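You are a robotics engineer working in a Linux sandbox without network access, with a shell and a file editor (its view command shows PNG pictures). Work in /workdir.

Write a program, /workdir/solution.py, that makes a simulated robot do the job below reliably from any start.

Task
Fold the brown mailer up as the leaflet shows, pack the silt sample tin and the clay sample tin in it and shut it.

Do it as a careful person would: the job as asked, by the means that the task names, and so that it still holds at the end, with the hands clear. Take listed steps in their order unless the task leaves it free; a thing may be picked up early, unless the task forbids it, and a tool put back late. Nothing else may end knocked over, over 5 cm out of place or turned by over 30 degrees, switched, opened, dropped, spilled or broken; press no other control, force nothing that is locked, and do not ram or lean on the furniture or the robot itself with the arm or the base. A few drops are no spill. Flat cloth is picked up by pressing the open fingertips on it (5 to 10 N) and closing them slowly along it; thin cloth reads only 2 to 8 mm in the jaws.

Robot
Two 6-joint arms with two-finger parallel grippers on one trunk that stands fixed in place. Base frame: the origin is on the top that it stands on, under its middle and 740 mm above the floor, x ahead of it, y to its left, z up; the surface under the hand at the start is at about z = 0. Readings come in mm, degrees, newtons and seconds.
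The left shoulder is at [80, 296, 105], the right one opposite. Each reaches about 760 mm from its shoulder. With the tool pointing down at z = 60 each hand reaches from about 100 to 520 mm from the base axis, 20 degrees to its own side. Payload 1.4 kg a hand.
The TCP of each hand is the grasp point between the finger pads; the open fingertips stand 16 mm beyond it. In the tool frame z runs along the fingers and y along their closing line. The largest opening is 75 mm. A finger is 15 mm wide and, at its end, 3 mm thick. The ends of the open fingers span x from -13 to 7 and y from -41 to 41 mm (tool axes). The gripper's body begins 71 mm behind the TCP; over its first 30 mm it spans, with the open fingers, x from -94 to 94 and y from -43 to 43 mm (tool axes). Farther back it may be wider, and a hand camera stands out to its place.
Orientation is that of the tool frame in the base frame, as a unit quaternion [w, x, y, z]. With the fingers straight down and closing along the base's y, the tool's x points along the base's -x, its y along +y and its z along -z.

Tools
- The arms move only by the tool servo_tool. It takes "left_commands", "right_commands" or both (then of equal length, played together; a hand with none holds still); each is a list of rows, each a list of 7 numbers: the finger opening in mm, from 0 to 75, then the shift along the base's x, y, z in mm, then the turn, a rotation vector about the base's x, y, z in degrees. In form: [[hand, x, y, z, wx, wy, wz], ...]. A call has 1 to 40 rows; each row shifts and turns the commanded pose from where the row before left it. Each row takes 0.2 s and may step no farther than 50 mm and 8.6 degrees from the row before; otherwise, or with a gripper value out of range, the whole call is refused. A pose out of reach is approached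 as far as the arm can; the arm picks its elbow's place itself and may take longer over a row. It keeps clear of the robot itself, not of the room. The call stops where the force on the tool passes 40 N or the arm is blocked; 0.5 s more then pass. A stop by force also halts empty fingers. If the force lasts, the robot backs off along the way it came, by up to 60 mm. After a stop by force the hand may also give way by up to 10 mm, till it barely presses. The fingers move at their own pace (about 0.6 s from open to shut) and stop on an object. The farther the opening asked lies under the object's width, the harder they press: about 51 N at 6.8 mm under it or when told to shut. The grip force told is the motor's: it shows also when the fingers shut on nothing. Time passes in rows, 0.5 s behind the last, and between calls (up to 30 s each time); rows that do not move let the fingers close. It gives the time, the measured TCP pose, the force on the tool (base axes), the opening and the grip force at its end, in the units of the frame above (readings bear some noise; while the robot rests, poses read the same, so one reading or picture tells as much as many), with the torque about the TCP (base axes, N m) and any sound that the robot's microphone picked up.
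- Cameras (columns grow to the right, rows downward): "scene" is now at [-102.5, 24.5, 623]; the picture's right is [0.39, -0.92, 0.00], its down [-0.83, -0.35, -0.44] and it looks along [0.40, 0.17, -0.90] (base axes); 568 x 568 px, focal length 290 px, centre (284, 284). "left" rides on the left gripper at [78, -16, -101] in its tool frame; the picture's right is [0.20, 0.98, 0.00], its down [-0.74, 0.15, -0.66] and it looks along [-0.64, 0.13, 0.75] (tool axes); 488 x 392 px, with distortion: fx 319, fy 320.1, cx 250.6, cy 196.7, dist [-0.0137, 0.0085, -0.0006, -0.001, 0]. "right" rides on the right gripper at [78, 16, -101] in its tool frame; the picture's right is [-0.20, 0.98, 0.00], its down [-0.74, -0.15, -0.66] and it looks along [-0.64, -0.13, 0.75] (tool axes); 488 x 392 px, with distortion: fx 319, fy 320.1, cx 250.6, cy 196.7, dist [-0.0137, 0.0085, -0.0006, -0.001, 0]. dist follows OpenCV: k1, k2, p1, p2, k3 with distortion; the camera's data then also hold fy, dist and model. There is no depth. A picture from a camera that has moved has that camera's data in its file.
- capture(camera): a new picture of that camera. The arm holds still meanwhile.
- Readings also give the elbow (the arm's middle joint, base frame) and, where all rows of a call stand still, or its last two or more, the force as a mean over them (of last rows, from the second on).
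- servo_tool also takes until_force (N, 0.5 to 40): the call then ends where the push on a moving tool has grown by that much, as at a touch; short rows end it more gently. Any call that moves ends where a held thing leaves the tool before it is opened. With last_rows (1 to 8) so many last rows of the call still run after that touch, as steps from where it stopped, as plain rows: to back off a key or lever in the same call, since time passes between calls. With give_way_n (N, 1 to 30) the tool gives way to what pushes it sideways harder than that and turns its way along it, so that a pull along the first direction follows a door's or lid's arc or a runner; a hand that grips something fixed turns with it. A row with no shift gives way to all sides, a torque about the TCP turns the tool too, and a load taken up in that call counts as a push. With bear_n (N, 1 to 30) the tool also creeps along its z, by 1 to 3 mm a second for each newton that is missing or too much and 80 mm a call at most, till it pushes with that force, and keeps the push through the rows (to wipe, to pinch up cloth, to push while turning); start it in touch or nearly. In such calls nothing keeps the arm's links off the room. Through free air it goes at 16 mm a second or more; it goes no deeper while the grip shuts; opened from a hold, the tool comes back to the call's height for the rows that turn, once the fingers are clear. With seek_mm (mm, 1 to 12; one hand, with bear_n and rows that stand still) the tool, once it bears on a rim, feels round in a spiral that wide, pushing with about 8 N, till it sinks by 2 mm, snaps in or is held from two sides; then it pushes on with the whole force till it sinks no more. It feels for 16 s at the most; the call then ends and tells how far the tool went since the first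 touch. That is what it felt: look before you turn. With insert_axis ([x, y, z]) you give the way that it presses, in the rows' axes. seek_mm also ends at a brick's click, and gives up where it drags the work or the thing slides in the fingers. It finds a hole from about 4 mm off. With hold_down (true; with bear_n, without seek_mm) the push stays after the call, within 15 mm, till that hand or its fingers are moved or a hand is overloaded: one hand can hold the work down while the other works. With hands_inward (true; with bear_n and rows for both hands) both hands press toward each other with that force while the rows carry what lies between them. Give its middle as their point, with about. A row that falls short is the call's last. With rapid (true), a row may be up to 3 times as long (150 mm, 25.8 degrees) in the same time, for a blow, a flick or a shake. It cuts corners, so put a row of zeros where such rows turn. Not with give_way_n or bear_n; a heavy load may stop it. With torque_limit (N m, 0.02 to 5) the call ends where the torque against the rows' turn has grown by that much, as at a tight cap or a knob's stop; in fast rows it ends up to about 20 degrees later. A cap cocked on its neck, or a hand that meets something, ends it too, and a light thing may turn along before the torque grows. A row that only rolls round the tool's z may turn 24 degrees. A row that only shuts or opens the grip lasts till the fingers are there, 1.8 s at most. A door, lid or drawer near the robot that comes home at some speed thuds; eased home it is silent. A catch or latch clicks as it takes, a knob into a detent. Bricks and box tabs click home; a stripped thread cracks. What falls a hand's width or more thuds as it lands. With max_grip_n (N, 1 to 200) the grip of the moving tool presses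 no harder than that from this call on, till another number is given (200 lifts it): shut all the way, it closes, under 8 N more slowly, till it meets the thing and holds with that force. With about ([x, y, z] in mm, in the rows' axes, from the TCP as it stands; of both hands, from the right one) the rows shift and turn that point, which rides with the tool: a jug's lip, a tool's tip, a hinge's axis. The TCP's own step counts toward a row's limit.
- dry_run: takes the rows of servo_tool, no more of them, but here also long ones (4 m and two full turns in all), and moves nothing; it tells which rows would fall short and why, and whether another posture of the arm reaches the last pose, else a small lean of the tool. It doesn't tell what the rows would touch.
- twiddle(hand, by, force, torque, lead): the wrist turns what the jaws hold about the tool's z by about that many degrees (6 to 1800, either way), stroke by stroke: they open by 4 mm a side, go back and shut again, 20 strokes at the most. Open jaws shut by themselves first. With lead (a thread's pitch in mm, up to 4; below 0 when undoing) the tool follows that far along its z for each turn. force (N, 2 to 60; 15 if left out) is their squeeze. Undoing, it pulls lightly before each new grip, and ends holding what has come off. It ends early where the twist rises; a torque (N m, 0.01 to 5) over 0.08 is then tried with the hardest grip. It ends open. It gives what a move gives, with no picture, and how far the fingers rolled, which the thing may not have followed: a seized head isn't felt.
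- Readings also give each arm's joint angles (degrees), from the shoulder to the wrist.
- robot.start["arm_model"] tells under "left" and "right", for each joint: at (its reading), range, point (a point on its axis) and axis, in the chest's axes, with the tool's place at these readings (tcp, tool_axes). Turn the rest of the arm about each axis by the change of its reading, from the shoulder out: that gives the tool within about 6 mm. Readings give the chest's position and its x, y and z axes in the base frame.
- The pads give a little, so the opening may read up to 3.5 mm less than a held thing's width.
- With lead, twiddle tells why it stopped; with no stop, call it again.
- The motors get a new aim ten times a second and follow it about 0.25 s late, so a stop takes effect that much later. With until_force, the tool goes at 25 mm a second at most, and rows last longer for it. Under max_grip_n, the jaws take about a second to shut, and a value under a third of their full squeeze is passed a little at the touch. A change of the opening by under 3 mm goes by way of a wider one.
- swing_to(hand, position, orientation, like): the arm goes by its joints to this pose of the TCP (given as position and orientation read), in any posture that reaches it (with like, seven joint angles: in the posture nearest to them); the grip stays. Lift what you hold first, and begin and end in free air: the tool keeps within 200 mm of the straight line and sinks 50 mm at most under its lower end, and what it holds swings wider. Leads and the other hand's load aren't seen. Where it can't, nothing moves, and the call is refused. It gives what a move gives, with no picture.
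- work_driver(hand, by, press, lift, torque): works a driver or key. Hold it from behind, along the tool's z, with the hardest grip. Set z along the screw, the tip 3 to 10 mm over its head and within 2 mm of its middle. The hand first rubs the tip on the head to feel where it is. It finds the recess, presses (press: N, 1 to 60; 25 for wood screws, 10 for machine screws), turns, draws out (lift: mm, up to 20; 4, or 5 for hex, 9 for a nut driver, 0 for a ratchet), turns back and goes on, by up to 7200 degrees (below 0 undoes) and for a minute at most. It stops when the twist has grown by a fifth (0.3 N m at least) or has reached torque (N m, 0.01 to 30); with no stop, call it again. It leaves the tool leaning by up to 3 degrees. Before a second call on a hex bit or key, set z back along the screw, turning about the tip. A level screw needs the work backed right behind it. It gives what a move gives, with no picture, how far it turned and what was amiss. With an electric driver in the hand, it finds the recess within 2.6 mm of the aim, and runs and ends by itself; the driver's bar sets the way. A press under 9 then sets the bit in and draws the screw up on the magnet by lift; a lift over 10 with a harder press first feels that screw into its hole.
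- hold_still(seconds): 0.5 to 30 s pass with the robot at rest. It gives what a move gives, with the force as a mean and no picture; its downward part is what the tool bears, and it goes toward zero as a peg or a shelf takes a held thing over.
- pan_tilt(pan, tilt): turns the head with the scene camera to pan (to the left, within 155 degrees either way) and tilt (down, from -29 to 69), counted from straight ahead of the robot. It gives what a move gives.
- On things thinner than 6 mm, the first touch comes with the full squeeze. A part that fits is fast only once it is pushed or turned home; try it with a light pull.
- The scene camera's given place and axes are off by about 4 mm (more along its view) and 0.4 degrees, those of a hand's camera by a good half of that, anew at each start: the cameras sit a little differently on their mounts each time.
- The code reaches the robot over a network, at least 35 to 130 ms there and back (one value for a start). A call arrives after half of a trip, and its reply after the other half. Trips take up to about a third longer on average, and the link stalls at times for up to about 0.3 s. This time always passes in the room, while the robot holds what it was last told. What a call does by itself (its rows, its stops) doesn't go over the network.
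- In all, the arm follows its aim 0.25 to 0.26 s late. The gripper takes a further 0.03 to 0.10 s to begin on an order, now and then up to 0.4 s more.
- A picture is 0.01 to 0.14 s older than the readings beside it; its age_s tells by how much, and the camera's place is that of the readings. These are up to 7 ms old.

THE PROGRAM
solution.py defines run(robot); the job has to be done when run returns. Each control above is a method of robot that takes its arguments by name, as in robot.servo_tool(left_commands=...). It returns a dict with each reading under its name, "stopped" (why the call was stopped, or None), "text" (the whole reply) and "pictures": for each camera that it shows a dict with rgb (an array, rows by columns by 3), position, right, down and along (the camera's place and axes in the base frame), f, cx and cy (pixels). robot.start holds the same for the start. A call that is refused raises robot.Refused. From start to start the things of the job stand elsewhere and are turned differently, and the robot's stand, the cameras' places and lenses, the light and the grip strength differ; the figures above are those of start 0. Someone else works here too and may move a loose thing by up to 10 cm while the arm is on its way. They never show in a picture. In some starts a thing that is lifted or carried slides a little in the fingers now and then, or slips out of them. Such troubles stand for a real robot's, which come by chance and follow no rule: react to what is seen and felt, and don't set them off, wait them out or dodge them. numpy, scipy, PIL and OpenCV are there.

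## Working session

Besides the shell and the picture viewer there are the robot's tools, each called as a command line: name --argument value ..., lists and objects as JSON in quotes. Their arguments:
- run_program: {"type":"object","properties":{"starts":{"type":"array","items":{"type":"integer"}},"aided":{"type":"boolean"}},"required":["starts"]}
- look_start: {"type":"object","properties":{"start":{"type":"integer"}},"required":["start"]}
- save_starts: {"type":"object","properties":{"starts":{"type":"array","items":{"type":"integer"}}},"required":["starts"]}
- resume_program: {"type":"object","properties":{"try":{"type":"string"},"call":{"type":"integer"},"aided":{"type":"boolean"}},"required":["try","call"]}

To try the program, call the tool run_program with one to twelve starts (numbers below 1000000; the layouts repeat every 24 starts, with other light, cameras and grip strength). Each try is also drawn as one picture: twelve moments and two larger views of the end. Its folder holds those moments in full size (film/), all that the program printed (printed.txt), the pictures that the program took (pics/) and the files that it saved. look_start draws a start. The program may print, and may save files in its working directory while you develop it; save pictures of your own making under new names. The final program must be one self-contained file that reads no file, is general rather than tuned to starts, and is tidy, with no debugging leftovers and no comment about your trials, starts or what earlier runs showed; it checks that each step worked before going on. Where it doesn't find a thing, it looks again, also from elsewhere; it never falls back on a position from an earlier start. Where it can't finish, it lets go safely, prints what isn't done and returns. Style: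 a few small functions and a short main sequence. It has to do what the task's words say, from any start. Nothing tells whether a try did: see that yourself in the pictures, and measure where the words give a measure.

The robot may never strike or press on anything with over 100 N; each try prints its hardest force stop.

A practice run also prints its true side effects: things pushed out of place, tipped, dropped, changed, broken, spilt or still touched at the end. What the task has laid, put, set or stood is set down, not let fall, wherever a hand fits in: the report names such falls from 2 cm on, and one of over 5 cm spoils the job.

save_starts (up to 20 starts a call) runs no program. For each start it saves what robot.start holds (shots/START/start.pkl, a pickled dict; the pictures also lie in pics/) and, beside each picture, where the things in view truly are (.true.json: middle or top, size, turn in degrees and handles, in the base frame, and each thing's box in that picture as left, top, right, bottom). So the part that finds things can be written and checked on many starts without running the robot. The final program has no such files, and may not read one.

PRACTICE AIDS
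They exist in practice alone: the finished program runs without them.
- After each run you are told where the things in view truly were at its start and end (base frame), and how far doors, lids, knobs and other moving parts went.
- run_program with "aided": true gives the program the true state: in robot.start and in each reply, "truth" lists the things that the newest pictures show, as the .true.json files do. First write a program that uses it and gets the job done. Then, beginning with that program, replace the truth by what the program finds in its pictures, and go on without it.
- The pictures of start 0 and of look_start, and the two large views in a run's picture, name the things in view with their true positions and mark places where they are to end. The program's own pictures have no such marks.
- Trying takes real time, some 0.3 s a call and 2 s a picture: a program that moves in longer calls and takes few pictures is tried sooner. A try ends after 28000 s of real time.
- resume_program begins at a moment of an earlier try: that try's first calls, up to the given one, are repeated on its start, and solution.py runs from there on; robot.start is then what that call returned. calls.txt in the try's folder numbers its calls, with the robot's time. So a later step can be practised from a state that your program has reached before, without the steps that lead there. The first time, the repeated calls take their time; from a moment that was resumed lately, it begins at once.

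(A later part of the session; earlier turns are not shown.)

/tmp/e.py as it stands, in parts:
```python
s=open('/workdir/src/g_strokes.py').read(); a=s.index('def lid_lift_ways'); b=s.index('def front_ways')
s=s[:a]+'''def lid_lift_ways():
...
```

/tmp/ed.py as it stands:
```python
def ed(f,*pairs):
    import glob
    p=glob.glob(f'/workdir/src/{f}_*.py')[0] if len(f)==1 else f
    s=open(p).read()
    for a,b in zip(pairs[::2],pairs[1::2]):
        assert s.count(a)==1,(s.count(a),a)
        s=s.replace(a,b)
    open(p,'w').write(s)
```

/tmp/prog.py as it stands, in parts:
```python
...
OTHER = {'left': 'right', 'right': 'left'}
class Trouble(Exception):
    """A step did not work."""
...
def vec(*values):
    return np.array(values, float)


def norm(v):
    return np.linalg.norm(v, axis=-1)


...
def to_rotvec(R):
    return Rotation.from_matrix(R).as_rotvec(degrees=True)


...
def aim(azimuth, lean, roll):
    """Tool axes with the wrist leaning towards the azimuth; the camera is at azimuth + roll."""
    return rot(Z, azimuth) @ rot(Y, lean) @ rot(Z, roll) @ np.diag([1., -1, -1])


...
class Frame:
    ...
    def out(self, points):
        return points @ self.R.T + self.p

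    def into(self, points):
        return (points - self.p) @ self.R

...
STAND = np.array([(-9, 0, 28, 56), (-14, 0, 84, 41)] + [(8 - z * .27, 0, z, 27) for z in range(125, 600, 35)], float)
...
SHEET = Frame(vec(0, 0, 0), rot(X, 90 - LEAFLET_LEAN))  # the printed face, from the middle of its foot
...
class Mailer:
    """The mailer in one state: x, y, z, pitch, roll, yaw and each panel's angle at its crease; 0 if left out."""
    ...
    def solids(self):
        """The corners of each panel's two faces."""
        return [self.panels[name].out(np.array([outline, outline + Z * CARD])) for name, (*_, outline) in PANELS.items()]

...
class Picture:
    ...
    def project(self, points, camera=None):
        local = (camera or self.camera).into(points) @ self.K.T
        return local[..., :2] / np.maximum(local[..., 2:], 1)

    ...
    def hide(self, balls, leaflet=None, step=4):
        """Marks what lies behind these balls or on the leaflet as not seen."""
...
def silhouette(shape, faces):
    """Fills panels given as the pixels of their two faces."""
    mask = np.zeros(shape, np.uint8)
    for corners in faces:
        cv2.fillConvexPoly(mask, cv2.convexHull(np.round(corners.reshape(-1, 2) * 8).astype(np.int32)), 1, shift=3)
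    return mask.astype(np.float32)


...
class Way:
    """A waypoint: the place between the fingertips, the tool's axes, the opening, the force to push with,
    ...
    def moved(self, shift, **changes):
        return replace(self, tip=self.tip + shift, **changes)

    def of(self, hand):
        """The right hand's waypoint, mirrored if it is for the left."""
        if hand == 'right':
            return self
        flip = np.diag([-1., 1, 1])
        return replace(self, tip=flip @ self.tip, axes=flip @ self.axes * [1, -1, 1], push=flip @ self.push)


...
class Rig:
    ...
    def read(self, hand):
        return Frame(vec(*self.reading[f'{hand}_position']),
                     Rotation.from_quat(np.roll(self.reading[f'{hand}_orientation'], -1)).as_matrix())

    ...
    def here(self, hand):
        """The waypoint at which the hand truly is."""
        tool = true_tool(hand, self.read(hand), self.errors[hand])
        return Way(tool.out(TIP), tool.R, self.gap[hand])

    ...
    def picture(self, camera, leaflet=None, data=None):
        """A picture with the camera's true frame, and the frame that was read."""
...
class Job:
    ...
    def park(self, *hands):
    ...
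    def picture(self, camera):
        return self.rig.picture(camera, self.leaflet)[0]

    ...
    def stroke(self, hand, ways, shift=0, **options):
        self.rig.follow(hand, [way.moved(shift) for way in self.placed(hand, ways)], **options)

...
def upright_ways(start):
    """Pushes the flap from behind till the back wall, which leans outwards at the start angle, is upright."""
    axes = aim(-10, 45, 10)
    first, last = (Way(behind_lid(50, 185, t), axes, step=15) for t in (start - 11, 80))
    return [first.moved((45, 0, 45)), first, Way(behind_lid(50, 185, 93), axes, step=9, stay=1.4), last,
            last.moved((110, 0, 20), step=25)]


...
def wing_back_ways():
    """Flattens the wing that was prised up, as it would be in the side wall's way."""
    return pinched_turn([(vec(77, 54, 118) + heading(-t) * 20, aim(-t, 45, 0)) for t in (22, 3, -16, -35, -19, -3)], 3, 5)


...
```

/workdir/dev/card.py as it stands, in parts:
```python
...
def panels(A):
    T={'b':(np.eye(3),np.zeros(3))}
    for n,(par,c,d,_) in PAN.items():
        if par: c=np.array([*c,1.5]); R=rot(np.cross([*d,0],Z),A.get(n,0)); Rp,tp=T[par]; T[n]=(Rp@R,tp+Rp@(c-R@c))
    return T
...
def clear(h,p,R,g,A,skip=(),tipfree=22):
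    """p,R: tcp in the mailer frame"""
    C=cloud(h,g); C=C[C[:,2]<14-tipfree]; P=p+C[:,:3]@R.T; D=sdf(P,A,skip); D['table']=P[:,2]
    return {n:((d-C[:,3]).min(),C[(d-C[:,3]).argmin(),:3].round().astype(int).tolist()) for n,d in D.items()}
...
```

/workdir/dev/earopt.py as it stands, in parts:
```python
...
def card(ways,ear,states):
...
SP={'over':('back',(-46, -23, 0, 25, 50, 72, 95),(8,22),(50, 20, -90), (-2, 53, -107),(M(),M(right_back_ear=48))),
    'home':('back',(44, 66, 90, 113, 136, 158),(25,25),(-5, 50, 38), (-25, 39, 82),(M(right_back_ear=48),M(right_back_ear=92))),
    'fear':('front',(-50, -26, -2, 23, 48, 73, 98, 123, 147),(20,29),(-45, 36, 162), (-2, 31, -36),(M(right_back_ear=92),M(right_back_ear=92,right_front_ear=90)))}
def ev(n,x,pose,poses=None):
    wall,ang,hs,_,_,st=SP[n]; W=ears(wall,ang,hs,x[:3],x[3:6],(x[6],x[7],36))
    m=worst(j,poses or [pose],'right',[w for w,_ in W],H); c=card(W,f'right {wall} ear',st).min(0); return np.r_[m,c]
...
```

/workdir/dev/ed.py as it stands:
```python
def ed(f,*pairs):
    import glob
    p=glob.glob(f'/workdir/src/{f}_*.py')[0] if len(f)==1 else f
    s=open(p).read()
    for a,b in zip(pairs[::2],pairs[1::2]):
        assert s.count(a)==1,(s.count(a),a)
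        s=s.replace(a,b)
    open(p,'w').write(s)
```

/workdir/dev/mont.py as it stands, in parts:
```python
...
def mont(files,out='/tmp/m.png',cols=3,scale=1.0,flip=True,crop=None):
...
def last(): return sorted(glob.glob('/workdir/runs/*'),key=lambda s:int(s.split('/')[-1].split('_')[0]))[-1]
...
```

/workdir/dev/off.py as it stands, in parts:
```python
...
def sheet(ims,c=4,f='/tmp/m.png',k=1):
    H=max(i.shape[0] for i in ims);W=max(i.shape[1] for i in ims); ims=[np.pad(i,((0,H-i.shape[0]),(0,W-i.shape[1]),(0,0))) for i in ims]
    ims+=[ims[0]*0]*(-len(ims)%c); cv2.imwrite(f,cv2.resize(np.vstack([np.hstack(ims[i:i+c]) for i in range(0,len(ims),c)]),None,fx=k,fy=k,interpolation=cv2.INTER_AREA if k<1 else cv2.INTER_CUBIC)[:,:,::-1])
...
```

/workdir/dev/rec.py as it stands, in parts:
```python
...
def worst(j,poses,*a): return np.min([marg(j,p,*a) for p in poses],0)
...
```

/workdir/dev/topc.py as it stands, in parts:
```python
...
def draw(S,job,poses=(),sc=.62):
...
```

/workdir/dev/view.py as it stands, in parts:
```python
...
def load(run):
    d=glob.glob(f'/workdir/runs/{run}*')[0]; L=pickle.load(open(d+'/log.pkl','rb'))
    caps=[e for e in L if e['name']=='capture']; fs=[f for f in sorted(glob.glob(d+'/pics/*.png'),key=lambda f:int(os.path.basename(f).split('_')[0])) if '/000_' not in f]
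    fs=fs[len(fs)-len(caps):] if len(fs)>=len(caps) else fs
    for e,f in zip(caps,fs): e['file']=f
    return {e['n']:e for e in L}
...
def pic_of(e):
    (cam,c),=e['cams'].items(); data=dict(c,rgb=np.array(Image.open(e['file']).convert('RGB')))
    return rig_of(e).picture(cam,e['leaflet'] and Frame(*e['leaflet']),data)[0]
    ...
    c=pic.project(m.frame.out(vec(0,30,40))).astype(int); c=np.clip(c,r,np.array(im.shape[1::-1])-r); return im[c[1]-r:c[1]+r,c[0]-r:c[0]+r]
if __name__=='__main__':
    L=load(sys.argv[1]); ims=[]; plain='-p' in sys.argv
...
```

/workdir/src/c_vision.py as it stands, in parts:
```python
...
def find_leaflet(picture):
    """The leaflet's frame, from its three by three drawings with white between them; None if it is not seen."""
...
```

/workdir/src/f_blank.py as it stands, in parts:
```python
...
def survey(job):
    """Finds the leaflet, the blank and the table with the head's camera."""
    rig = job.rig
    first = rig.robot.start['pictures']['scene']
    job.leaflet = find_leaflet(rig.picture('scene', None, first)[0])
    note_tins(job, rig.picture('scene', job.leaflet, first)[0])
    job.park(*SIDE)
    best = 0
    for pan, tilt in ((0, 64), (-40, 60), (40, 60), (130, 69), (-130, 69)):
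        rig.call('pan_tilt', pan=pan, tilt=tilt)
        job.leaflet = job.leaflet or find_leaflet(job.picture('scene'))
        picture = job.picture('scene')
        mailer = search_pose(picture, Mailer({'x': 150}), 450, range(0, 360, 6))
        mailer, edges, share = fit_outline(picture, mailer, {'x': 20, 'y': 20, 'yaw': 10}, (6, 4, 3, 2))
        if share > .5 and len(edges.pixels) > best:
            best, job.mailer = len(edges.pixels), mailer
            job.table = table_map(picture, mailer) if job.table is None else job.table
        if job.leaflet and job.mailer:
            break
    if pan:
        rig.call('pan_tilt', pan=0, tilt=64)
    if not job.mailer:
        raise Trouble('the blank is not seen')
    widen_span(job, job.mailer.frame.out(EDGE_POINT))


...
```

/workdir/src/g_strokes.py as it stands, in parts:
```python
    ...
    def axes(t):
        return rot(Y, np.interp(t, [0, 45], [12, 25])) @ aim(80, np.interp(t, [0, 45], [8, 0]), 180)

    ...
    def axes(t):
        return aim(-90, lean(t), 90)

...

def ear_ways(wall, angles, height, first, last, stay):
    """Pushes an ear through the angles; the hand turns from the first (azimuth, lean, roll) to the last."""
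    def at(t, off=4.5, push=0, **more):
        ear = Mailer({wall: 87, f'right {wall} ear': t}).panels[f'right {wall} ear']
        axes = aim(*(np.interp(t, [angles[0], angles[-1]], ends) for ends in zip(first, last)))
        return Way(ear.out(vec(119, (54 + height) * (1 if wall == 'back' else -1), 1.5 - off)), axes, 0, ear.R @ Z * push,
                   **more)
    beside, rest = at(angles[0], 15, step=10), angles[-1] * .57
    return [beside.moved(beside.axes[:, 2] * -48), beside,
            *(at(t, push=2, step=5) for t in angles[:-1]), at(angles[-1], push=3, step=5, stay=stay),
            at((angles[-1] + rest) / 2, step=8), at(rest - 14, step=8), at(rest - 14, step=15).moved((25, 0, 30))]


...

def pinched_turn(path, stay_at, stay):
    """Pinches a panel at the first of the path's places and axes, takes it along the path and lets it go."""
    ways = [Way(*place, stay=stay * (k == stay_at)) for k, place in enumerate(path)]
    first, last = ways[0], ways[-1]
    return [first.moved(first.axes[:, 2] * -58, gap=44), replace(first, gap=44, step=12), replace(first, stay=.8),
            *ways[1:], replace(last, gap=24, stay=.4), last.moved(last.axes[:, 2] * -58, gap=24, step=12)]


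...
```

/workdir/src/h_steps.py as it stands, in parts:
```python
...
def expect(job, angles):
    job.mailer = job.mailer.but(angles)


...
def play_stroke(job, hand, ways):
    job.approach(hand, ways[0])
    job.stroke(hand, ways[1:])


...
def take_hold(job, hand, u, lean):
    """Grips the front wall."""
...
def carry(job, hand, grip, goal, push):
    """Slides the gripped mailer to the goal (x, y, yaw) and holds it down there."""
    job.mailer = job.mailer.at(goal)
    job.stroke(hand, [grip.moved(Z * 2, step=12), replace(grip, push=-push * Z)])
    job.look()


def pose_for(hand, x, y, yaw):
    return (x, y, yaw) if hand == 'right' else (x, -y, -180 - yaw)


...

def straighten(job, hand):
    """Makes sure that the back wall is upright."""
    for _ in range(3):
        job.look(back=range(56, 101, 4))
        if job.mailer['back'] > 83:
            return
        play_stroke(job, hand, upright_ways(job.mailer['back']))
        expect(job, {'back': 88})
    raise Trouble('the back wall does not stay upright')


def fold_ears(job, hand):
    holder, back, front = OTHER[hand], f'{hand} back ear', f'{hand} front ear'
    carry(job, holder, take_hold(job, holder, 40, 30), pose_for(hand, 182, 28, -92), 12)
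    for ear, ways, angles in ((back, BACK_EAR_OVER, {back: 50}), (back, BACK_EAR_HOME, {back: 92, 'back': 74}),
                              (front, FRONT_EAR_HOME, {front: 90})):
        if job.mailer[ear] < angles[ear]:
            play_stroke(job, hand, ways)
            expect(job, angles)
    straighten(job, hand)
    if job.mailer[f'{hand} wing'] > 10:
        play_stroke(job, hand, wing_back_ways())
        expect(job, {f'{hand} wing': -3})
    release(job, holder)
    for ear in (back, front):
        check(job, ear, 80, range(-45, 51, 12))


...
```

```bash
cd /workdir/dev; cat > tt.py <<'E'
from earopt import *
X_={n:np.r_[SP[n][3],SP[n][4],0,0] for n in SP}
F2=vec(-47,42,162,-8,29,-36,0,0)
for p in itertools.product((212,228),(22,34,46),(-95,-92,-89)):
    poses=[np.add(p,d) for d in ((6,-3,2.5),(-5,3,-2.5))]
    print(p,ev('home',X_['home'],p,poses)[[0,4,5]],'fear',ev('fear',X_['fear'],p,poses)[[0,4,5]],ev('fear',F2,p,poses)[[0,2,4,5]],'wb,up,hold',*[worst(j,poses,*a)[[0,3,4,5]] for a in (('right',wing_back_ways(),H),('right',upright_ways(70),H))],worst(j,poses,'left',up(H))[[0,4]])
E
python3 tt.py
```

```text
(212, 22, -95) [50. -8. 13.] fear [  1. -26.  13.] [  6.   9. -27.  11.] wb,up,hold [50. 83. 13. 10.] [130.  90.  61.  22.] [49. 45.]
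(212, 22, -92) [54.  2. 15.] fear [ -2. -41.  10.] [  2.   9. -40.   9.] wb,up,hold [56. 74. 23.  7.] [142.  87.  66.  20.] [42. 43.]
(212, 22, -89) [59. 13. 16.] fear [-10. -54.   3.] [-13.   9. -57.   6.] wb,up,hold [63. 65. 34.  4.] [152.  85.  72.  18.] [35. 40.]
(212, 34, -95) [53. -1. 14.] fear [-12. -10.  15.] [ -5.   9. -11.  13.] wb,up,hold [56. 85. 12. 12.] [131.  90.  66.  24.] [44. 38.]
(212, 34, -92) [58.  8. 16.] fear [ -0. -24.   9.] [  6.   9. -22.  10.] wb,up,hold [62. 75. 22.  9.] [143.  87.  72.  22.] [38. 35.]
(212, 34, -89) [63. 17. 17.] fear [ -0. -37.   2.] [ -3.   9. -39.   7.] wb,up,hold [69. 66. 32.  5.] [155.  85.  77.  20.] [32. 32.]
(212, 46, -95) [57.  7. 15.] fear [-24.   5.  14.] [-17.   9.   5.  15.] wb,up,hold [63. 87. 13. 14.] [133.  90.  72.  26.] [37. 32.]
(212, 46, -92) [63. 15. 17.] fear [-12.  -7.   8.] [-6.  9. -5. 12.] wb,up,hold [68. 77. 23. 10.] [145.  87.  77.  24.] [31. 28.]
(212, 46, -89) [68. 23. 18.] fear [  0. -20.   1.] [  5.   9. -21.   6.] wb,up,hold [75. 68. 32.  7.] [155.  85.  83.  23.] [26. 25.]
(228, 22, -95) [56.  9. 15.] fear [  1. -29.  10.] [  5.   9. -27.  10.] wb,up,hold [59. 67. 27.  8.] [142.  75.  71.  22.] [63. 56.]
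(228, 22, -92) [61. 18. 17.] fear [ -4. -41.   3.] [ -7.   9. -44.   7.] wb,up,hold [66. 58. 37.  5.] [154.  73.  76.  20.] [56. 53.]
(228, 22, -89) [67. 29. 14.] fear [-14. -54.  -5.] [-20.   9. -57.   1.] wb,up,hold [74. 49. 46.  2.] [155.  71.  82.  18.] [49. 51.]
(228, 34, -95) [60. 14. 16.] fear [-11. -12.   9.] [ -7.   9. -10.  11.] wb,up,hold [65. 69. 26. 10.] [143.  75.  76.  24.] [57. 50.]
(228, 34, -92) [65. 23. 18.] fear [  3. -25.   2.] [  3.   9. -26.   7.] wb,up,hold [72. 60. 35.  7.] [155.  73.  81.  22.] [51. 47.]
(228, 34, -89) [71. 32. 19.] fear [ -4. -40.  -5.] [ -9.   9. -39.  -0.] wb,up,hold [79. 51. 45.  3.] [155.  71.  87.  20.] [46. 44.]
(228, 46, -95) [65. 21. 18.] fear [-22.   5.   8.] [-18.   9.   7.  13.] wb,up,hold [72. 71. 26. 12.] [144.  75.  80.  26.] [51. 44.]
(228, 46, -92) [70. 29. 19.] fear [-8. -8.  1.] [-6.  9. -8.  6.] wb,up,hold [78. 62. 35.  8.] [155.  73.  87.  24.] [44. 40.]
(228, 46, -89) [75. 37. 20.] fear [  6. -28.  -5.] [  2.   9. -22.  -1.] wb,up,hold [85. 52. 45.  4.] [155.  71.  92.  22.] [38. 37.]
```

```bash
cd /workdir/dev; cat > earopt5.py <<'E'
from earopt4 import *
n='fear'; rng=np.random.default_rng(int(sys.argv[1]))
a,b=np.array(SP[n][3:5]); x0=np.r_[a,(a+b)/2,b,195,30,-92]
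def E(x):
    poses=[np.add(x[9:],d) for d in ((6,-3,2.5),(-5,3,-2.5))]; h=worst(j,poses,'left',up(H),None); return np.r_[ev(n,x[:9],poses),h[0],h[4]]
want=np.r_[16,16,15,15,22,10,6,-4,12,20]; wt=np.r_[1,1,1,1,1,2,2,4,1,1]; sc=np.array([14,7,30]*3+[25,20,8])
def f(x): return ((np.maximum(want-E(x),0)*wt)**2).sum()+(((x-x0)/sc)**2).sum()+max(0,x[9]-225)**2
mu,C=np.r_[-52,38,172,-40,22,100,12,34,-30,195,30,-92],np.diag((sc*.7)**2.)
for it in range(34):
    X_=rng.multivariate_normal(mu,C,120); v=np.array([f(x) for x in X_]); e=X_[np.argsort(v)[:16]]; C=.65*C+.35*((e-mu).T@(e-mu))/16; mu=e.mean(0)
print(n,'new',mu,E(mu),round(f(mu),1))
E
(timeout 570 python3 earopt5.py 0 > /tmp/o1.txt &  timeout 570 python3 earopt5.py 1; wait); cat /tmp/o1.txt
```

```text
fear new [-61.  41. 185. -40.   5. 125.  36.  45.  -7. 170.  11. -94.] [  9.  17.  14. 185.  18.  22.   7.  -4.  17.  27.] 110.2
fear new [-63.  40. 189. -39.   6. 124.  37.  42.  11. 168.  13. -94.] [  9.  16.  14. 163.  18.  22.  12.  -4.  14.  25.] 112.7
```

```bash
cd /workdir/dev; cat > earopt6.py <<'E'
from earopt4 import *
n='fear'; rng=np.random.default_rng(int(sys.argv[1]))
def E(x):
    poses=[np.add(x[9:],d) for d in ((6,-3,2.5),(-5,3,-2.5))]; return ev(n,x[:9],poses)
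want=np.r_[22,20,20,15,28,12,8,-3]; wt=np.r_[1,1,1,1,1,2,2,5]; sc=np.array([30,8,40]*3+[15,10,5])
def f(x):
    A=[aim(*k) for k in x[:9].reshape(3,3)]; turn=sum(norm(to_rotvec(a@b.T)) for a,b in zip(A,A[1:]))
    return ((np.maximum(want-E(x),0)*wt)**2).sum()+(turn/50)**2+(((x[9:]-(205,30,-92))/(15,8,3))**2).sum()
starts=[]
for k in range(500):
    c=rng.uniform(-180,180); d=rng.uniform(-60,60); az=vec(rng.uniform(-140,-40),rng.uniform(-70,-10),rng.uniform(-10,60))
    x=np.r_[np.c_[az,rng.uniform(10,32,3),c+d*vec(-1,0,1)-az].ravel(),205,30,-92]; starts.append((f(x),x))
for _,mu in sorted(starts,key=lambda s:s[0])[:3]:
  C=np.diag((sc*.5)**2.)
  for it in range(18):
    X_=rng.multivariate_normal(mu,C,70); v=np.array([f(x) for x in X_]); e=X_[np.argsort(v)[:10]]; C=.65*C+.35*((e-mu).T@(e-mu))/10; mu=e.mean(0)
  print(n,'new',mu,E(mu),round(f(mu),1),flush=True)
E
(timeout 570 python3 earopt6.py 0 > /tmp/o1.txt &  timeout 570 python3 earopt6.py 1; wait); cat /tmp/o1.txt
```

```text
fear new [-62.  20.  50. -32.  23.  66.  30.  46.  18. 217.  34. -93.] [ 24.  20.  38. 117.  34.  29.  16.  -3.] 3.9
fear new [-56.  22.  67. -18.  25.  52.  35.  40.  16. 233.  38. -93.] [ 25.  21.  51. 104.  47.  29.  16.  -3.] 6.1
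fear new [-54.  23.  58. -19.  28.  53.  32.  43.   7. 226.  38. -89.] [ 27.  21.  46. 110.  37.  29.  11.  -3.] 5.8
fear new [-51.  23.  55. -32.  24.  70.  34.  41.  12. 225.  33. -91.] [ 25.  21.  49. 111.  36.  31.  17.  -3.] 3.9
fear new [-53.  22.  52. -33.  25.  72.  34.  42.  23. 220.  36. -93.] [ 23.  20.  49. 108.  34.  25.  20.  -3.] 4.0
fear new [-54.  22.  60. -16.  23.  65.  34.  42.  23. 227.  35. -92.] [26. 21. 49. 99. 38. 21. 20. -3.] 4.8
```

```bash
cd /workdir/dev; python3 - <<'E'
from ed import ed
import re
g=open('/workdir/src/g_strokes.py').read()
old=g[g.index('def ear_ways'):g.index('def pinched_turn')]
ed('g',old,'''def ear_ways(wall, angles, stay, *keys):
    """Pushes an ear through the angles, and leaves it. Meanwhile the hand goes through the keys: azimuth, lean, roll
    and the fingertips' height. They start low and rise, or the wall would tip inwards and jam the ear on the card."""
    def at(t, off=4.5, push=0, **more):
        ear = Mailer({wall: 87, f'right {wall} ear': t}).panels[f'right {wall} ear']
        *turn, height = (np.interp(t, np.linspace(angles[0], angles[-1], len(keys)), values) for values in zip(*keys))
        return Way(ear.out(vec(119, (54 + height) * (1 if wall == 'back' else -1), 1.5 - off)), aim(*turn), 0, ear.R @ Z * push,
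                   **more)
    beside, rest = at(angles[0], 15, step=10), angles[-1] * .57
    return ([beside.moved(beside.axes[:, 2] * -48), beside,
             *(at(t, push=2, step=5) for t in angles[:-1]), at(angles[-1], push=3, step=5, stay=stay)],
            [at((angles[-1] + rest) / 2, step=8), at(rest - 14, step=8), at(rest - 14, step=15).moved((8, 0, 34))])


BACK_EAR_OVER = ear_ways('back', (-46, -23, 0, 25, 50, 72, 95), 1.4,
                         (50, 20, -90, 10), (33, 31, -96, 9), (15, 42, -101, 15), (-2, 53, -107, 22))
BACK_EAR_HOME = ear_ways('back', (44, 66, 90, 113, 136, 158), 10, (-5, 50, 38, 20), (-25, 39, 82, 26))
FRONT_EAR_HOME = ear_ways('front', (-50, -26, -2, 23, 48, 73, 98, 123, 147), 10,
                          (-54, 22, 55, 14), (-28, 24, 66, 20), (34, 42, 18, 29))


''')
h=open('/workdir/src/h_steps.py').read()
old=h[h.index('def fold_ears'):h.index('    straighten(job, hand)\n    if job.mailer[f')]
ed('h',old,'''def push_ear(job, hand, pushing, leaving):
    play_stroke(job, hand, pushing)
    behind = norm(job.mailer.frame.into(job.rig.here(hand).tip)[:2] - pushing[-1].of(hand).tip[:2])
    job.stroke(hand, leaving)
    if behind > 14:
        raise Trouble(f'a {hand} ear jams')


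def fold_ears(job, hand):
    holder, back, front = OTHER[hand], f'{hand} back ear', f'{hand} front ear'
    grip = take_hold(job, holder, 40, 30)
    if job.mailer[back] < 40:
        carry(job, holder, grip, pose_for(hand, 182, 28, -92), 12)
        push_ear(job, hand, *BACK_EAR_OVER)
        expect(job, {back: 50})
        job.park(hand)
    carry(job, holder, grip, pose_for(hand, 224, 36, -92), 12)
    for ear, ways, angles in ((back, BACK_EAR_HOME, {back: 92, 'back': 74}), (front, FRONT_EAR_HOME, {front: 90})):
        if job.mailer[ear] < 80:
            push_ear(job, hand, *ways)
            expect(job, angles)
''')
ed('f',"((0, 64), (-40, 60), (40, 60), (130, 69), (-130, 69))","((0, 64), (-35, 60), (35, 60), (-35, 69), (35, 69))")
E
cat >> tail.py <<'E'
E
grep -n "def find_leaflet" -B2 -A45 ../src/c_vision.py; grep -h "leaflet" ../runs/087*/trace.txt | grep " leaflet " | cut -c1-150
```

```text
156-
157-
158:def find_leaflet(picture):
159-    """The leaflet's frame, from its three by three drawings with white between them; None if it is not seen."""
160-    def spots(columns, rows):
161-        return SHEET.out(np.array([(a, b, 0.) for a in columns for b in rows]))
162-    drawn, blank = spots((-150, -110, -20, 20, 110, 150), (58, 138, 218)), spots((-66, 66), (58, 138, 218))
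163-    blank = np.r_[blank, spots((-130, 0, 130), (8, 270)), spots((-165, -35, 95), (168,)), spots((-200, 200), (58, 138))]
164-    points, weights = np.r_[drawn, blank], np.r_[[1] * len(drawn), [-1] * len(blank)]
165-    ink = np.clip(picture.warmth / (picture.rgb.sum(2) + .15) / .04 - 1, -1, 1)
166-    evidence = cv2.GaussianBlur(ink * picture.clear, (0, 0), 1.5)
167-
168-    def best(middle, shifts, turns):
169-        feet = middle + np.array([(a, b, 0) for a in shifts for b in shifts])
170-        found = []
171-        for turn in turns:
172-            R = rot(Z, turn)
173-            scores = picture.sample(evidence, picture.project(feet[:, None] + points @ R.T)) @ weights
174-            scores[(feet - picture.camera.p) @ R[:, 1] < 0] = 0
175-            found.append((scores.max(), turn, feet[scores.argmax()]))
176-        return max(found, key=lambda f: f[0])
177-    _, turn, foot = best(vec(100, 0, 0), np.arange(-540, 541, 15), range(0, 360, 6))
178-    score, turn, foot = best(foot, np.arange(-18, 19, 3), turn + np.arange(-6, 7))
179-    return Frame(foot, rot(Z, turn)) if score > 15 else None
180-
181-
182-def find_tins(picture):
183-    """The feet of the tins in view. From above, a tin is a pale disc with dark lettering that stands out from its shade."""
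184-    light = np.log(picture.rgb.min(2).clip(0) + .1)
185-    tops = np.dstack([*np.mgrid[-300:700:3, -750:750:3], np.full((334, 500), TIN_HEIGHT)])
186-    pixels, radius = picture.project(tops), np.hypot(*np.mgrid[-30:31:3, -30:31:3])
187-    text, label, rim, shade = (np.float32(ring / ring.sum()) for ring in (
188-        radius < 11, np.abs(radius - 16) < 3, np.abs(radius - 22) < 2, np.abs(radius - 26) < 3))
189-    likeness = np.pad(np.max([cv2.matchTemplate(picture.sample(light, pixels), template, cv2.TM_CCOEFF_NORMED)
190-                              for template in (label - shade, 2 * label - text - rim)], 0), 10)
191-    peaks = (likeness == cv2.dilate(likeness, np.ones((13, 13)))) & (likeness > .2)
192-    peaks &= cv2.blur(picture.sample(picture.clear, pixels), (11, 11)) > .7
193-    peaks &= picture.camera.p[2] - TIN_HEIGHT > .45 * norm(tops - picture.camera.p)
194-    shifts = np.array([(a, b, 0) for a in range(-6, 7) for b in range(-6, 7)])
195-    spokes = heading(np.arange(0, 360, 15))[:, None] * np.arange(27)[:, None]
196-    found = []
197-    for top in tops[peaks][np.argsort(-likeness[peaks])[:30]]:
198-        polar = picture.sample(light, picture.project(top + shifts[:, None, None] + spokes))
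199-        roundness = np.tanh((polar[..., 16:24] - polar[..., 19:27]) / .1).mean(1).max(1)
200-        best = roundness.argmax()
201-        if roundness[best] > .6 and polar[best, :, 14:20].max(1).mean() - polar[best, :, :11].mean() > .05:
202-            found.append((roundness[best], (top + shifts[best]) * [1., 1, 0]))
203-    return [foot for _, foot in sorted(found, key=lambda f: -f[0])]
0   leaflet (array([507.3, 101.7,   0. ]), -83) true [[517.0, 105.0, 133.0], -81.0, 0]
99 == 3 moving the leaflet aside
600 == 17 putting the leaflet back
0   leaflet (array([-262.9,  337. ,    0. ]), 93) true [None, None, None]
97 == 3 moving the leaflet aside
0   leaflet (array([ 513.9, -203.6,    0. ]), -88) true [[522.0, -202.0, 133.0], -81.0, 0]
111 == 3 moving the leaflet aside
687 == 17 putting the leaflet back
0   leaflet (array([-261.2,  128.7,    0. ]), 101) true [None, None, None]
97 == 3 moving the leaflet aside
686 == 17 putting the leaflet back
0   leaflet (array([546.7, -99.6,   0. ]), -54) true [[543.0, -94.0, 133.0], -51.0, 0]
0   leaflet (array([517. ,  94.3,   0. ]), -91) true [[511.0, 92.0, 133.0], -92.0, 0]
96 == 3 moving the leaflet aside
610 == 17 putting the leaflet back
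0   leaflet (array([-274.1, -340.6,    0. ]), 82) true [None, None, None]
97 == 3 moving the leaflet aside
0   leaflet (array([522.9,  71. ,   0. ]), -87) true [[519.0, 67.0, 133.0], -86.0, 0]
99 == 3 moving the leaflet aside
744 == 17 putting the leaflet back
0   leaflet None true [None, None, None]
8   leaflet None true [None, None, None]
11   leaflet None true [None, None, None]
14   leaflet None true [None, None, None]
17   leaflet (array([-267.8,   19.9,    0. ]), 107) true [None, None, None]
130 == 3 moving the leaflet aside
0   leaflet (array([519.5,  79. ,   0. ]), -84) true [[514.0, 83.0, 133.0], -84.0, 0]
97 == 3 moving the leaflet aside
622 == 17 putting the leaflet back
0   leaflet (array([501.4, -45.3,   0. ]), -36) true [[496.0, -51.0, 133.0], -34.0, 0]
0   leaflet (array([490.1, -68.3,   0. ]), -46) true [[487.0, -66.0, 133.0], -45.0, 0]
```

```bash
cd /workdir/dev; grep -m3 "hardest\|leant" ../runs/087_start91/trace.txt | cut -c1-250; python3 -c "
from mont import *
fs=sorted(glob.glob('/workdir/runs/087_start91/pics/*scene.png'))[:5]
mont(fs+['/workdir/shots/19/pics/000_scene.png'],cols=3,scale=.9)"
```

```text
23    ! travel<learn_errors<persist ['hardest press of base, trunk or arm so far: 126 N']
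26    ! travel<learn_errors<persist ['hardest press of base, trunk or arm so far: 126 N']
29    ! travel<learn_errors<persist ['hardest press of base, trunk or arm so far: 126 N']
```

View /tmp/m.png

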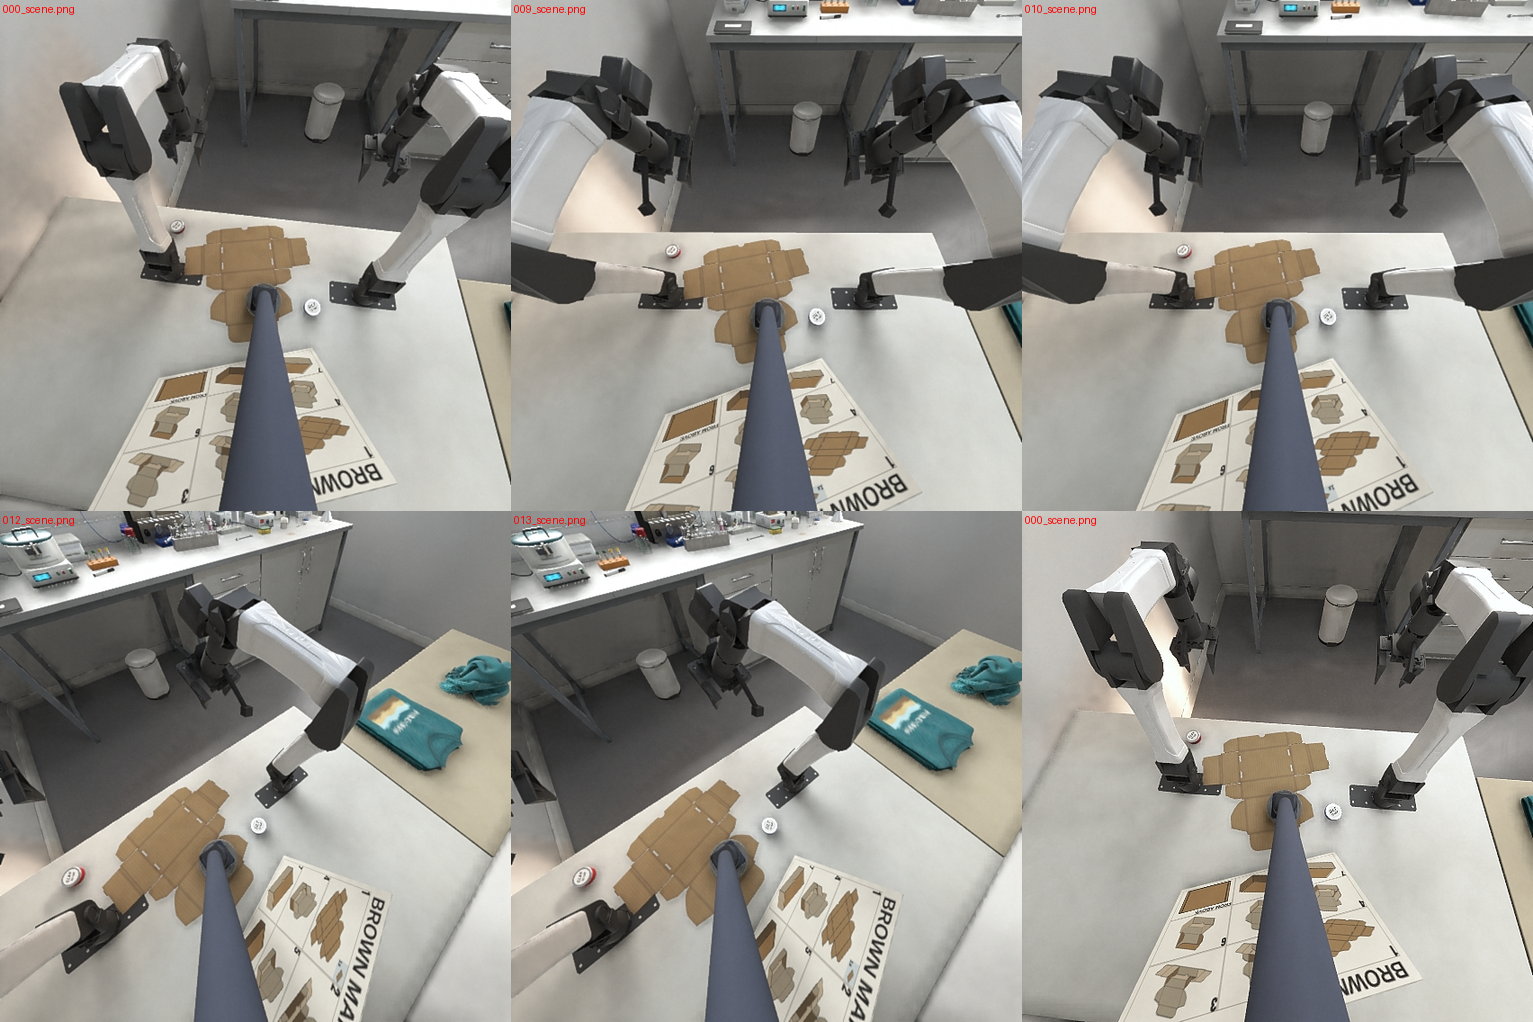

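```bash
cd /workdir/dev; sed -n 1,58p ../src/c_vision.py; cat > leaft.py <<'E'
from view import *
import json,re
src=open('/workdir/src/c_vision.py').read(); s=src[src.index('def find_leaflet'):src.index('def find_tins')]
exec(re.sub(r'return Frame\(foot.*','return score,turn,foot',s))
def first(run):
    d=glob.glob(f'/workdir/runs/{run}*')[0]; L=load(run); e=L[0]; e=dict(e,cams={'scene':e['cams']['scene']},file=d+'/pics/000_scene.png'); return [e]+[e for e in L.values() if e['name']=='capture' and 'scene' in e['cams'] and 'survey' in e['where']]
if __name__=='__main__':
  for r in sorted(glob.glob('/workdir/runs/087*')):
    print(r[-2:],end=' ')
    for e in first(r.split('/')[-1]):
        e['leaflet']=None; sc,t,f=find_leaflet(pic_of(e)); print(f'{sc:.0f} {t} {f[:2]}',end=' | ')
    print()
E
python3 leaft.py
```

```text
# ---------------------------------------------------------------- pictures

class Picture:
    """A white-balanced, undistorted picture, its camera's frame and which of its pixels show more than the robot."""

    def __init__(self, data):
        self.K = np.array([(data['f'], 0, data['cx']), (0, data.get('fy', data['f']), data['cy']), (0, 0, 1)])
        self.camera = Frame(vec(*data['position']), np.column_stack([data[k] for k in ('right', 'down', 'along')]))
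        rgb = data['rgb'].astype(np.float32)
        if 'dist' in data:
            rgb = cv2.undistort(rgb, self.K, np.array(data['dist']))
        smooth = cv2.blur(rgb, (5, 5)).reshape(-1, 3)
        pale = smooth[smooth.max(1) < 252]
        pale = pale[pale[:, 2] >= np.percentile(pale[:, 2], 90)]
        self.rgb = rgb = cv2.GaussianBlur(rgb, (0, 0), .7) / np.median(pale, 0)
        self.warmth = rgb[..., 0] - rgb[..., 2]
        self.brown = np.clip((self.warmth / (rgb.sum(2) + .15) - .075) * 25, -1, 1)
        self.clear = cv2.erode((rgb.sum(2) > 0).astype(np.float32), np.ones((5, 5)), borderValue=0)

    def project(self, points, camera=None):
        local = (camera or self.camera).into(points) @ self.K.T
        return local[..., :2] / np.maximum(local[..., 2:], 1)

    def rays(self, pixels):
        rays = np.insert(pixels, 2, 1, axis=-1) @ (self.camera.R @ np.linalg.inv(self.K)).T
        return rays / norm(rays)[..., None]

    def on_plane(self, pixels, z):
        rays = self.rays(pixels)
        return self.camera.p + rays * (z - self.camera.p[2]) / np.minimum(rays[..., 2:], -1e-3)

    @staticmethod
    def sample(layer, pixels):
        return map_coordinates(layer, [pixels[..., 1], pixels[..., 0]], order=1)

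    def hide(self, balls, leaflet=None, step=4):
        """Marks what lies behind these balls or on the leaflet as not seen."""
        height, width = self.clear.shape
        rays = self.rays(np.dstack(np.meshgrid(np.arange(1.5, width, step), np.arange(1.5, height, step))))
        offsets = balls[:, :3] - self.camera.p
        apart = norm(offsets) > balls[:, 3] + 15
        hidden = (rays @ offsets[apart].T > np.sqrt(norm(offsets[apart]) ** 2 - balls[apart, 3] ** 2)).any(2)
        if leaflet:
            sheet = leaflet @ SHEET
            eye, towards = sheet.into(self.camera.p), rays @ sheet.R
            depth = -eye[2] / np.where(np.abs(towards[..., 2]) < 1e-6, 1e-6, towards[..., 2])
            spot = eye + towards * depth[..., None]
            hidden |= (depth > 0) & (np.abs(spot[..., 0]) < 205) & (np.abs(spot[..., 1] - 150) < 148)
        self.clear *= cv2.resize((~hidden).astype(np.float32), (width, height), interpolation=cv2.INTER_NEAREST)


def silhouette(shape, faces):
    """Fills panels given as the pixels of their two faces."""
    mask = np.zeros(shape, np.uint8)
    for corners in faces:
        cv2.fillConvexPoly(mask, cv2.convexHull(np.round(corners.reshape(-1, 2) * 8).astype(np.int32)), 1, shift=3)
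    return mask.astype(np.float32)

72 20 277 [412.  90.] | 22 278 [415.  90.] | 
73 24 93 [-167.  342.] | 23 93 [-158.  336.] | 
74 21 272 [ 418. -207.] | 21 269 [ 412. -207.] | 
76 18 101 [-167.  147.] | 13 101 [-158.  144.] | 
77 25 306 [ 469. -156.] | 23 307 [ 472. -156.] | 
79 19 269 [421.  96.] | 21 268 [421.  93.] | 
85 23 82 [-179. -354.] | 18 81 [-176. -348.] | 
88 26 273 [427.  66.] | 25 273 [430.  66.] | 
91 13 306 [ 43. -15.] | 13 303 [ 40. -33.] | 13 303 [ 40. -33.] | 14 108 [-176.   51.] | 14 108 [-176.   51.] | 14 306 [ 43. -12.] | 14 306 [ 43. -12.] | 20 107 [-176.   48.] | 17 107 [-215.  174.] | 
92 27 276 [424.  69.] | 28 275 [421.  69.] | 
93 23 324 [ 445. -123.] | 23 324 [ 445. -123.] | 
94 24 314 [ 421. -135.] | 23 313 [ 421. -129.] | 
```

```bash
cd /workdir/dev; cat > tt.py <<'E'
from leaft import *
for r in sorted(glob.glob('/workdir/runs/087*')):
    print(r[-2:],end=' '); L=load(r.split('/')[-1]); last=[e for e in L.values() if 'learn' in e['where']][0]; m=Mailer(last['mailer'])
    for e in first(r.split('/')[-1])[:7:2 if r[-2:]=='91' else 1]:
        e['leaflet']=None; p=pic_of(e); p.clear*=1-silhouette(p.clear.shape,[p.project(s) for s in m.solids()]); sc,t,f=find_leaflet(p)
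        p.hide(STAND,Frame(*last['leaflet'])); s2=find_leaflet(p)[0]; print(f'{sc:.0f} {t} {f[:2]} false {s2:.0f}',end=' | ')
    print()
E
python3 tt.py
```

```text
72 20 277 [412.  90.] false 8 | 22 278 [415.  90.] false 7 | 
73 24 93 [-167.  342.] false 7 | 23 93 [-158.  336.] false 8 | 
74 21 272 [ 418. -207.] false 7 | 21 269 [ 412. -207.] false 7 | 
76 18 101 [-167.  147.] false 7 | 13 101 [-158.  144.] false 8 | 
77 25 306 [ 469. -156.] false 8 | 23 307 [ 472. -156.] false 11 | 
79 19 269 [421.  96.] false 6 | 21 268 [421.  93.] false 6 | 
85 23 82 [-179. -354.] false 8 | 18 81 [-176. -348.] false 7 | 
88 26 273 [427.  66.] false 8 | 25 273 [430.  66.] false 7 | 
91 8 116 [-152.   63.] false 7 | 10 95 [-143.   30.] false 8 | 14 108 [-176.   51.] false 7 | 15 109 [-218.  177.] false 7 | 
92 27 276 [424.  69.] false 8 | 28 275 [421.  69.] false 8 | 
93 23 324 [ 445. -123.] false 8 | 23 324 [ 445. -123.] false 8 | 
94 24 314 [ 421. -135.] false 6 | 23 313 [ 421. -129.] false 8 | 
```

```bash
cd /workdir/dev; cat > tt.py <<'E'
from leaft import *
src=open('/workdir/src/c_vision.py').read(); s=re.sub(r'return Frame\(foot.*','return score,turn,foot',src[src.index('def find_leaflet'):src.index('def find_tins')])
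line="ink = np.clip(picture.warmth / (picture.rgb.sum(2) + .15) / .04 - 1, -1, 1)"
V={'a':line,
'b':"blue=picture.rgb[...,2]+.03; paper=cv2.morphologyEx(blue,cv2.MORPH_CLOSE,np.ones((61,61))); ink=np.clip((1-blue/paper)/.2-1,-1,1)",
'c':"blue=picture.rgb[...,2]+.03; paper=cv2.morphologyEx(blue,cv2.MORPH_CLOSE,np.ones((61,61))); ink=np.clip(np.minimum((1-blue/paper)/.16,picture.warmth / (picture.rgb.sum(2) + .15) / .02)-1,-1,1)",
'd':"hue=picture.warmth / (picture.rgb.sum(2) + .15); blue=picture.rgb[...,2]+.03; paper=cv2.morphologyEx(blue,cv2.MORPH_CLOSE,np.ones((61,61))); ink=np.clip((1-blue/paper)/.4+hue/.08-1,-1,1)"}
F={}
for k,v in V.items():
    G=dict(globals()); exec(s.replace(line,v),G); F[k]=G['find_leaflet']
for r in sorted(glob.glob('/workdir/runs/087*')):
    if r[-2:] in ('72','74','92','93'): continue
    print(r[-2:],end=' '); L=load(r.split('/')[-1]); last=[e for e in L.values() if 'learn' in e['where']][0]; m=Mailer(last['mailer']); T=Frame(*last['leaflet'])
    for e in first(r.split('/')[-1])[:2]:
      for k,f_ in F.items():
        e['leaflet']=None; p=pic_of(e); sc,t,f=f_(p)
        p.hide(STAND,T); s2=f_(p)[0]; print(f'{k} {sc:.0f}{"" if norm(f-T.p)<25 else "X"}/{s2:.0f}',end='  ')
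      print('|',end=' ')
    print()
E
python3 tt.py
```

```text
73 a 24/12  b 27/12  c 27/13  d 25/12  | a 23/12  b 21X/12  c 25/12  d 20X/12  | 
76 a 18/10  b 21/11  c 21/11  d 20/11  | a 13/9  b 13X/10  c 15/11  d 13/11  | 
77 a 25/12  b 30/11  c 29/14  d 27/12  | a 23/11  b 27/11  c 27/13  d 25/11  | 
79 a 19/10  b 24/12  c 23/10  d 22/9  | a 21/12  b 26/11  c 25/12  d 23/11  | 
85 a 23/12  b 25/11  c 26/11  d 24/11  | a 18/12  b 19/12  c 20/11  d 19/11  | 
88 a 26/12  b 27/11  c 29/12  d 27/11  | a 25/13  b 28/12  c 28/11  d 27/12  | 
91 a 13X/13  b 13X/13  c 14X/14  d 13X/13  | a 13X/13  b 13X/13  c 13X/13  d 13X/13  | 
94 a 24/12  b 30/13  c 29/11  d 27/12  | a 23/12  b 29/15  c 28/12  d 27/15  | 
```

```bash
cd /workdir/dev; cat > tt.py <<'E'
from leaft import *
def spots(columns, rows): return SHEET.out(np.array([(a, b, 0.) for a in columns for b in rows]))
drawn, blank = spots((-150, -110, -20, 20, 110, 150), (58, 138, 218)), spots((-66, 66), (58, 138, 218))
blank = np.r_[blank, spots((-130, 0, 130), (8, 270)), spots((-165, -35, 95), (168,)), spots((-200, 200), (58, 138))]
ims=[]
for r,k in (('087_start91',0),('087_start91',3),('087_start76',1)):
    L=load(r); T=Frame(*[e for e in L.values() if 'learn' in e['where']][0]['leaflet']); e=first(r)[k]; e['leaflet']=None; p=pic_of(e); im=draw(p)
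    for P,c in ((drawn,(255,0,0)),(blank,(0,0,255))):
        for u in p.project(T.out(P)): cv2.circle(im,(int(u[0]),int(u[1])),2,c,-1)
    ims.append(im[250:])
sheet(ims,3)
E
python3 tt.py
```

```text
(no output)
```

View /tmp/m.png

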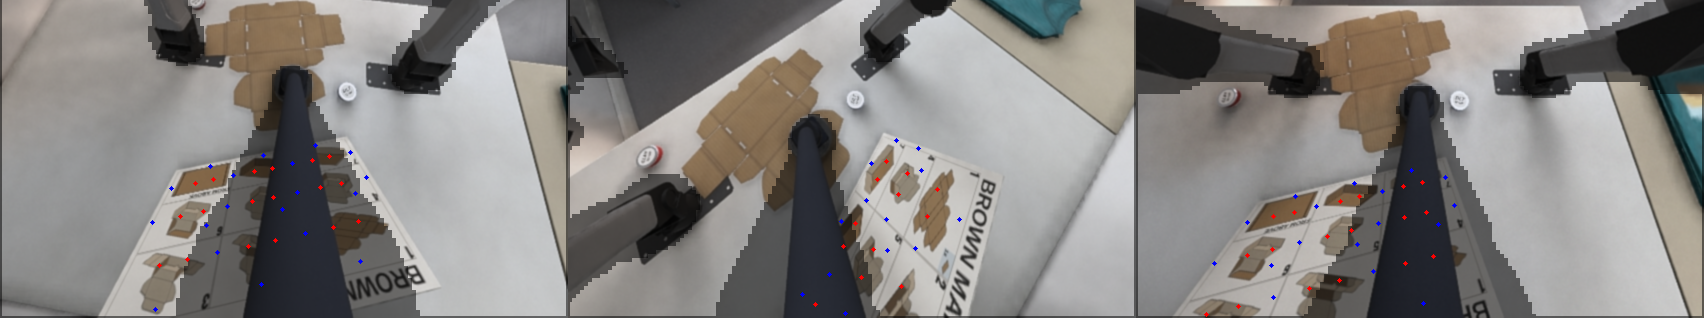

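```bash
cd /workdir/dev; python3 - <<'E'
from ed import ed
ed('a',"STAND = np.array([(-9, 0, 28, 56), (-14, 0, 84, 41)] + [(8 - z * .27, 0, z, 27) for z in range(125, 600, 35)], float)",
"STAND = np.array([(-9, 0, 28, 56), (-14, 0, 84, 41)] + [(8 - z * .27, 0, z, 27) for z in range(125, 380, 35)]\n                 + [(8 - z * .27, 0, z, 41 - z * .047) for z in range(400, 560, 25)], float)")
E
python3 tt.py; python3 leaft.py
```

```text
72 20 277 [412.  90.] | 22 278 [415.  90.] | 
73 24 93 [-167.  342.] | 23 93 [-158.  336.] | 
74 21 272 [ 418. -207.] | 21 269 [ 412. -207.] | 
76 21 100 [-167.  150.] | 15 100 [-164.  147.] | 
77 25 306 [ 469. -156.] | 23 307 [ 472. -156.] | 
79 19 269 [421.  96.] | 21 268 [421.  93.] | 
85 23 82 [-179. -354.] | 18 81 [-176. -348.] | 
88 26 273 [427.  66.] | 25 273 [430.  66.] | 
91 14 96 [-137.   18.] | 16 96 [-143.   36.] | 16 96 [-140.   33.] | 16 107 [-170.   42.] | 16 107 [-170.   42.] | 17 108 [-176.   51.] | 17 108 [-176.   51.] | 20 108 [-176.   48.] | 20 108 [-176.   48.] | 
92 27 276 [424.  69.] | 28 275 [421.  69.] | 
93 23 324 [ 445. -123.] | 23 324 [ 445. -123.] | 
94 24 314 [ 421. -135.] | 23 313 [ 421. -129.] | 
```

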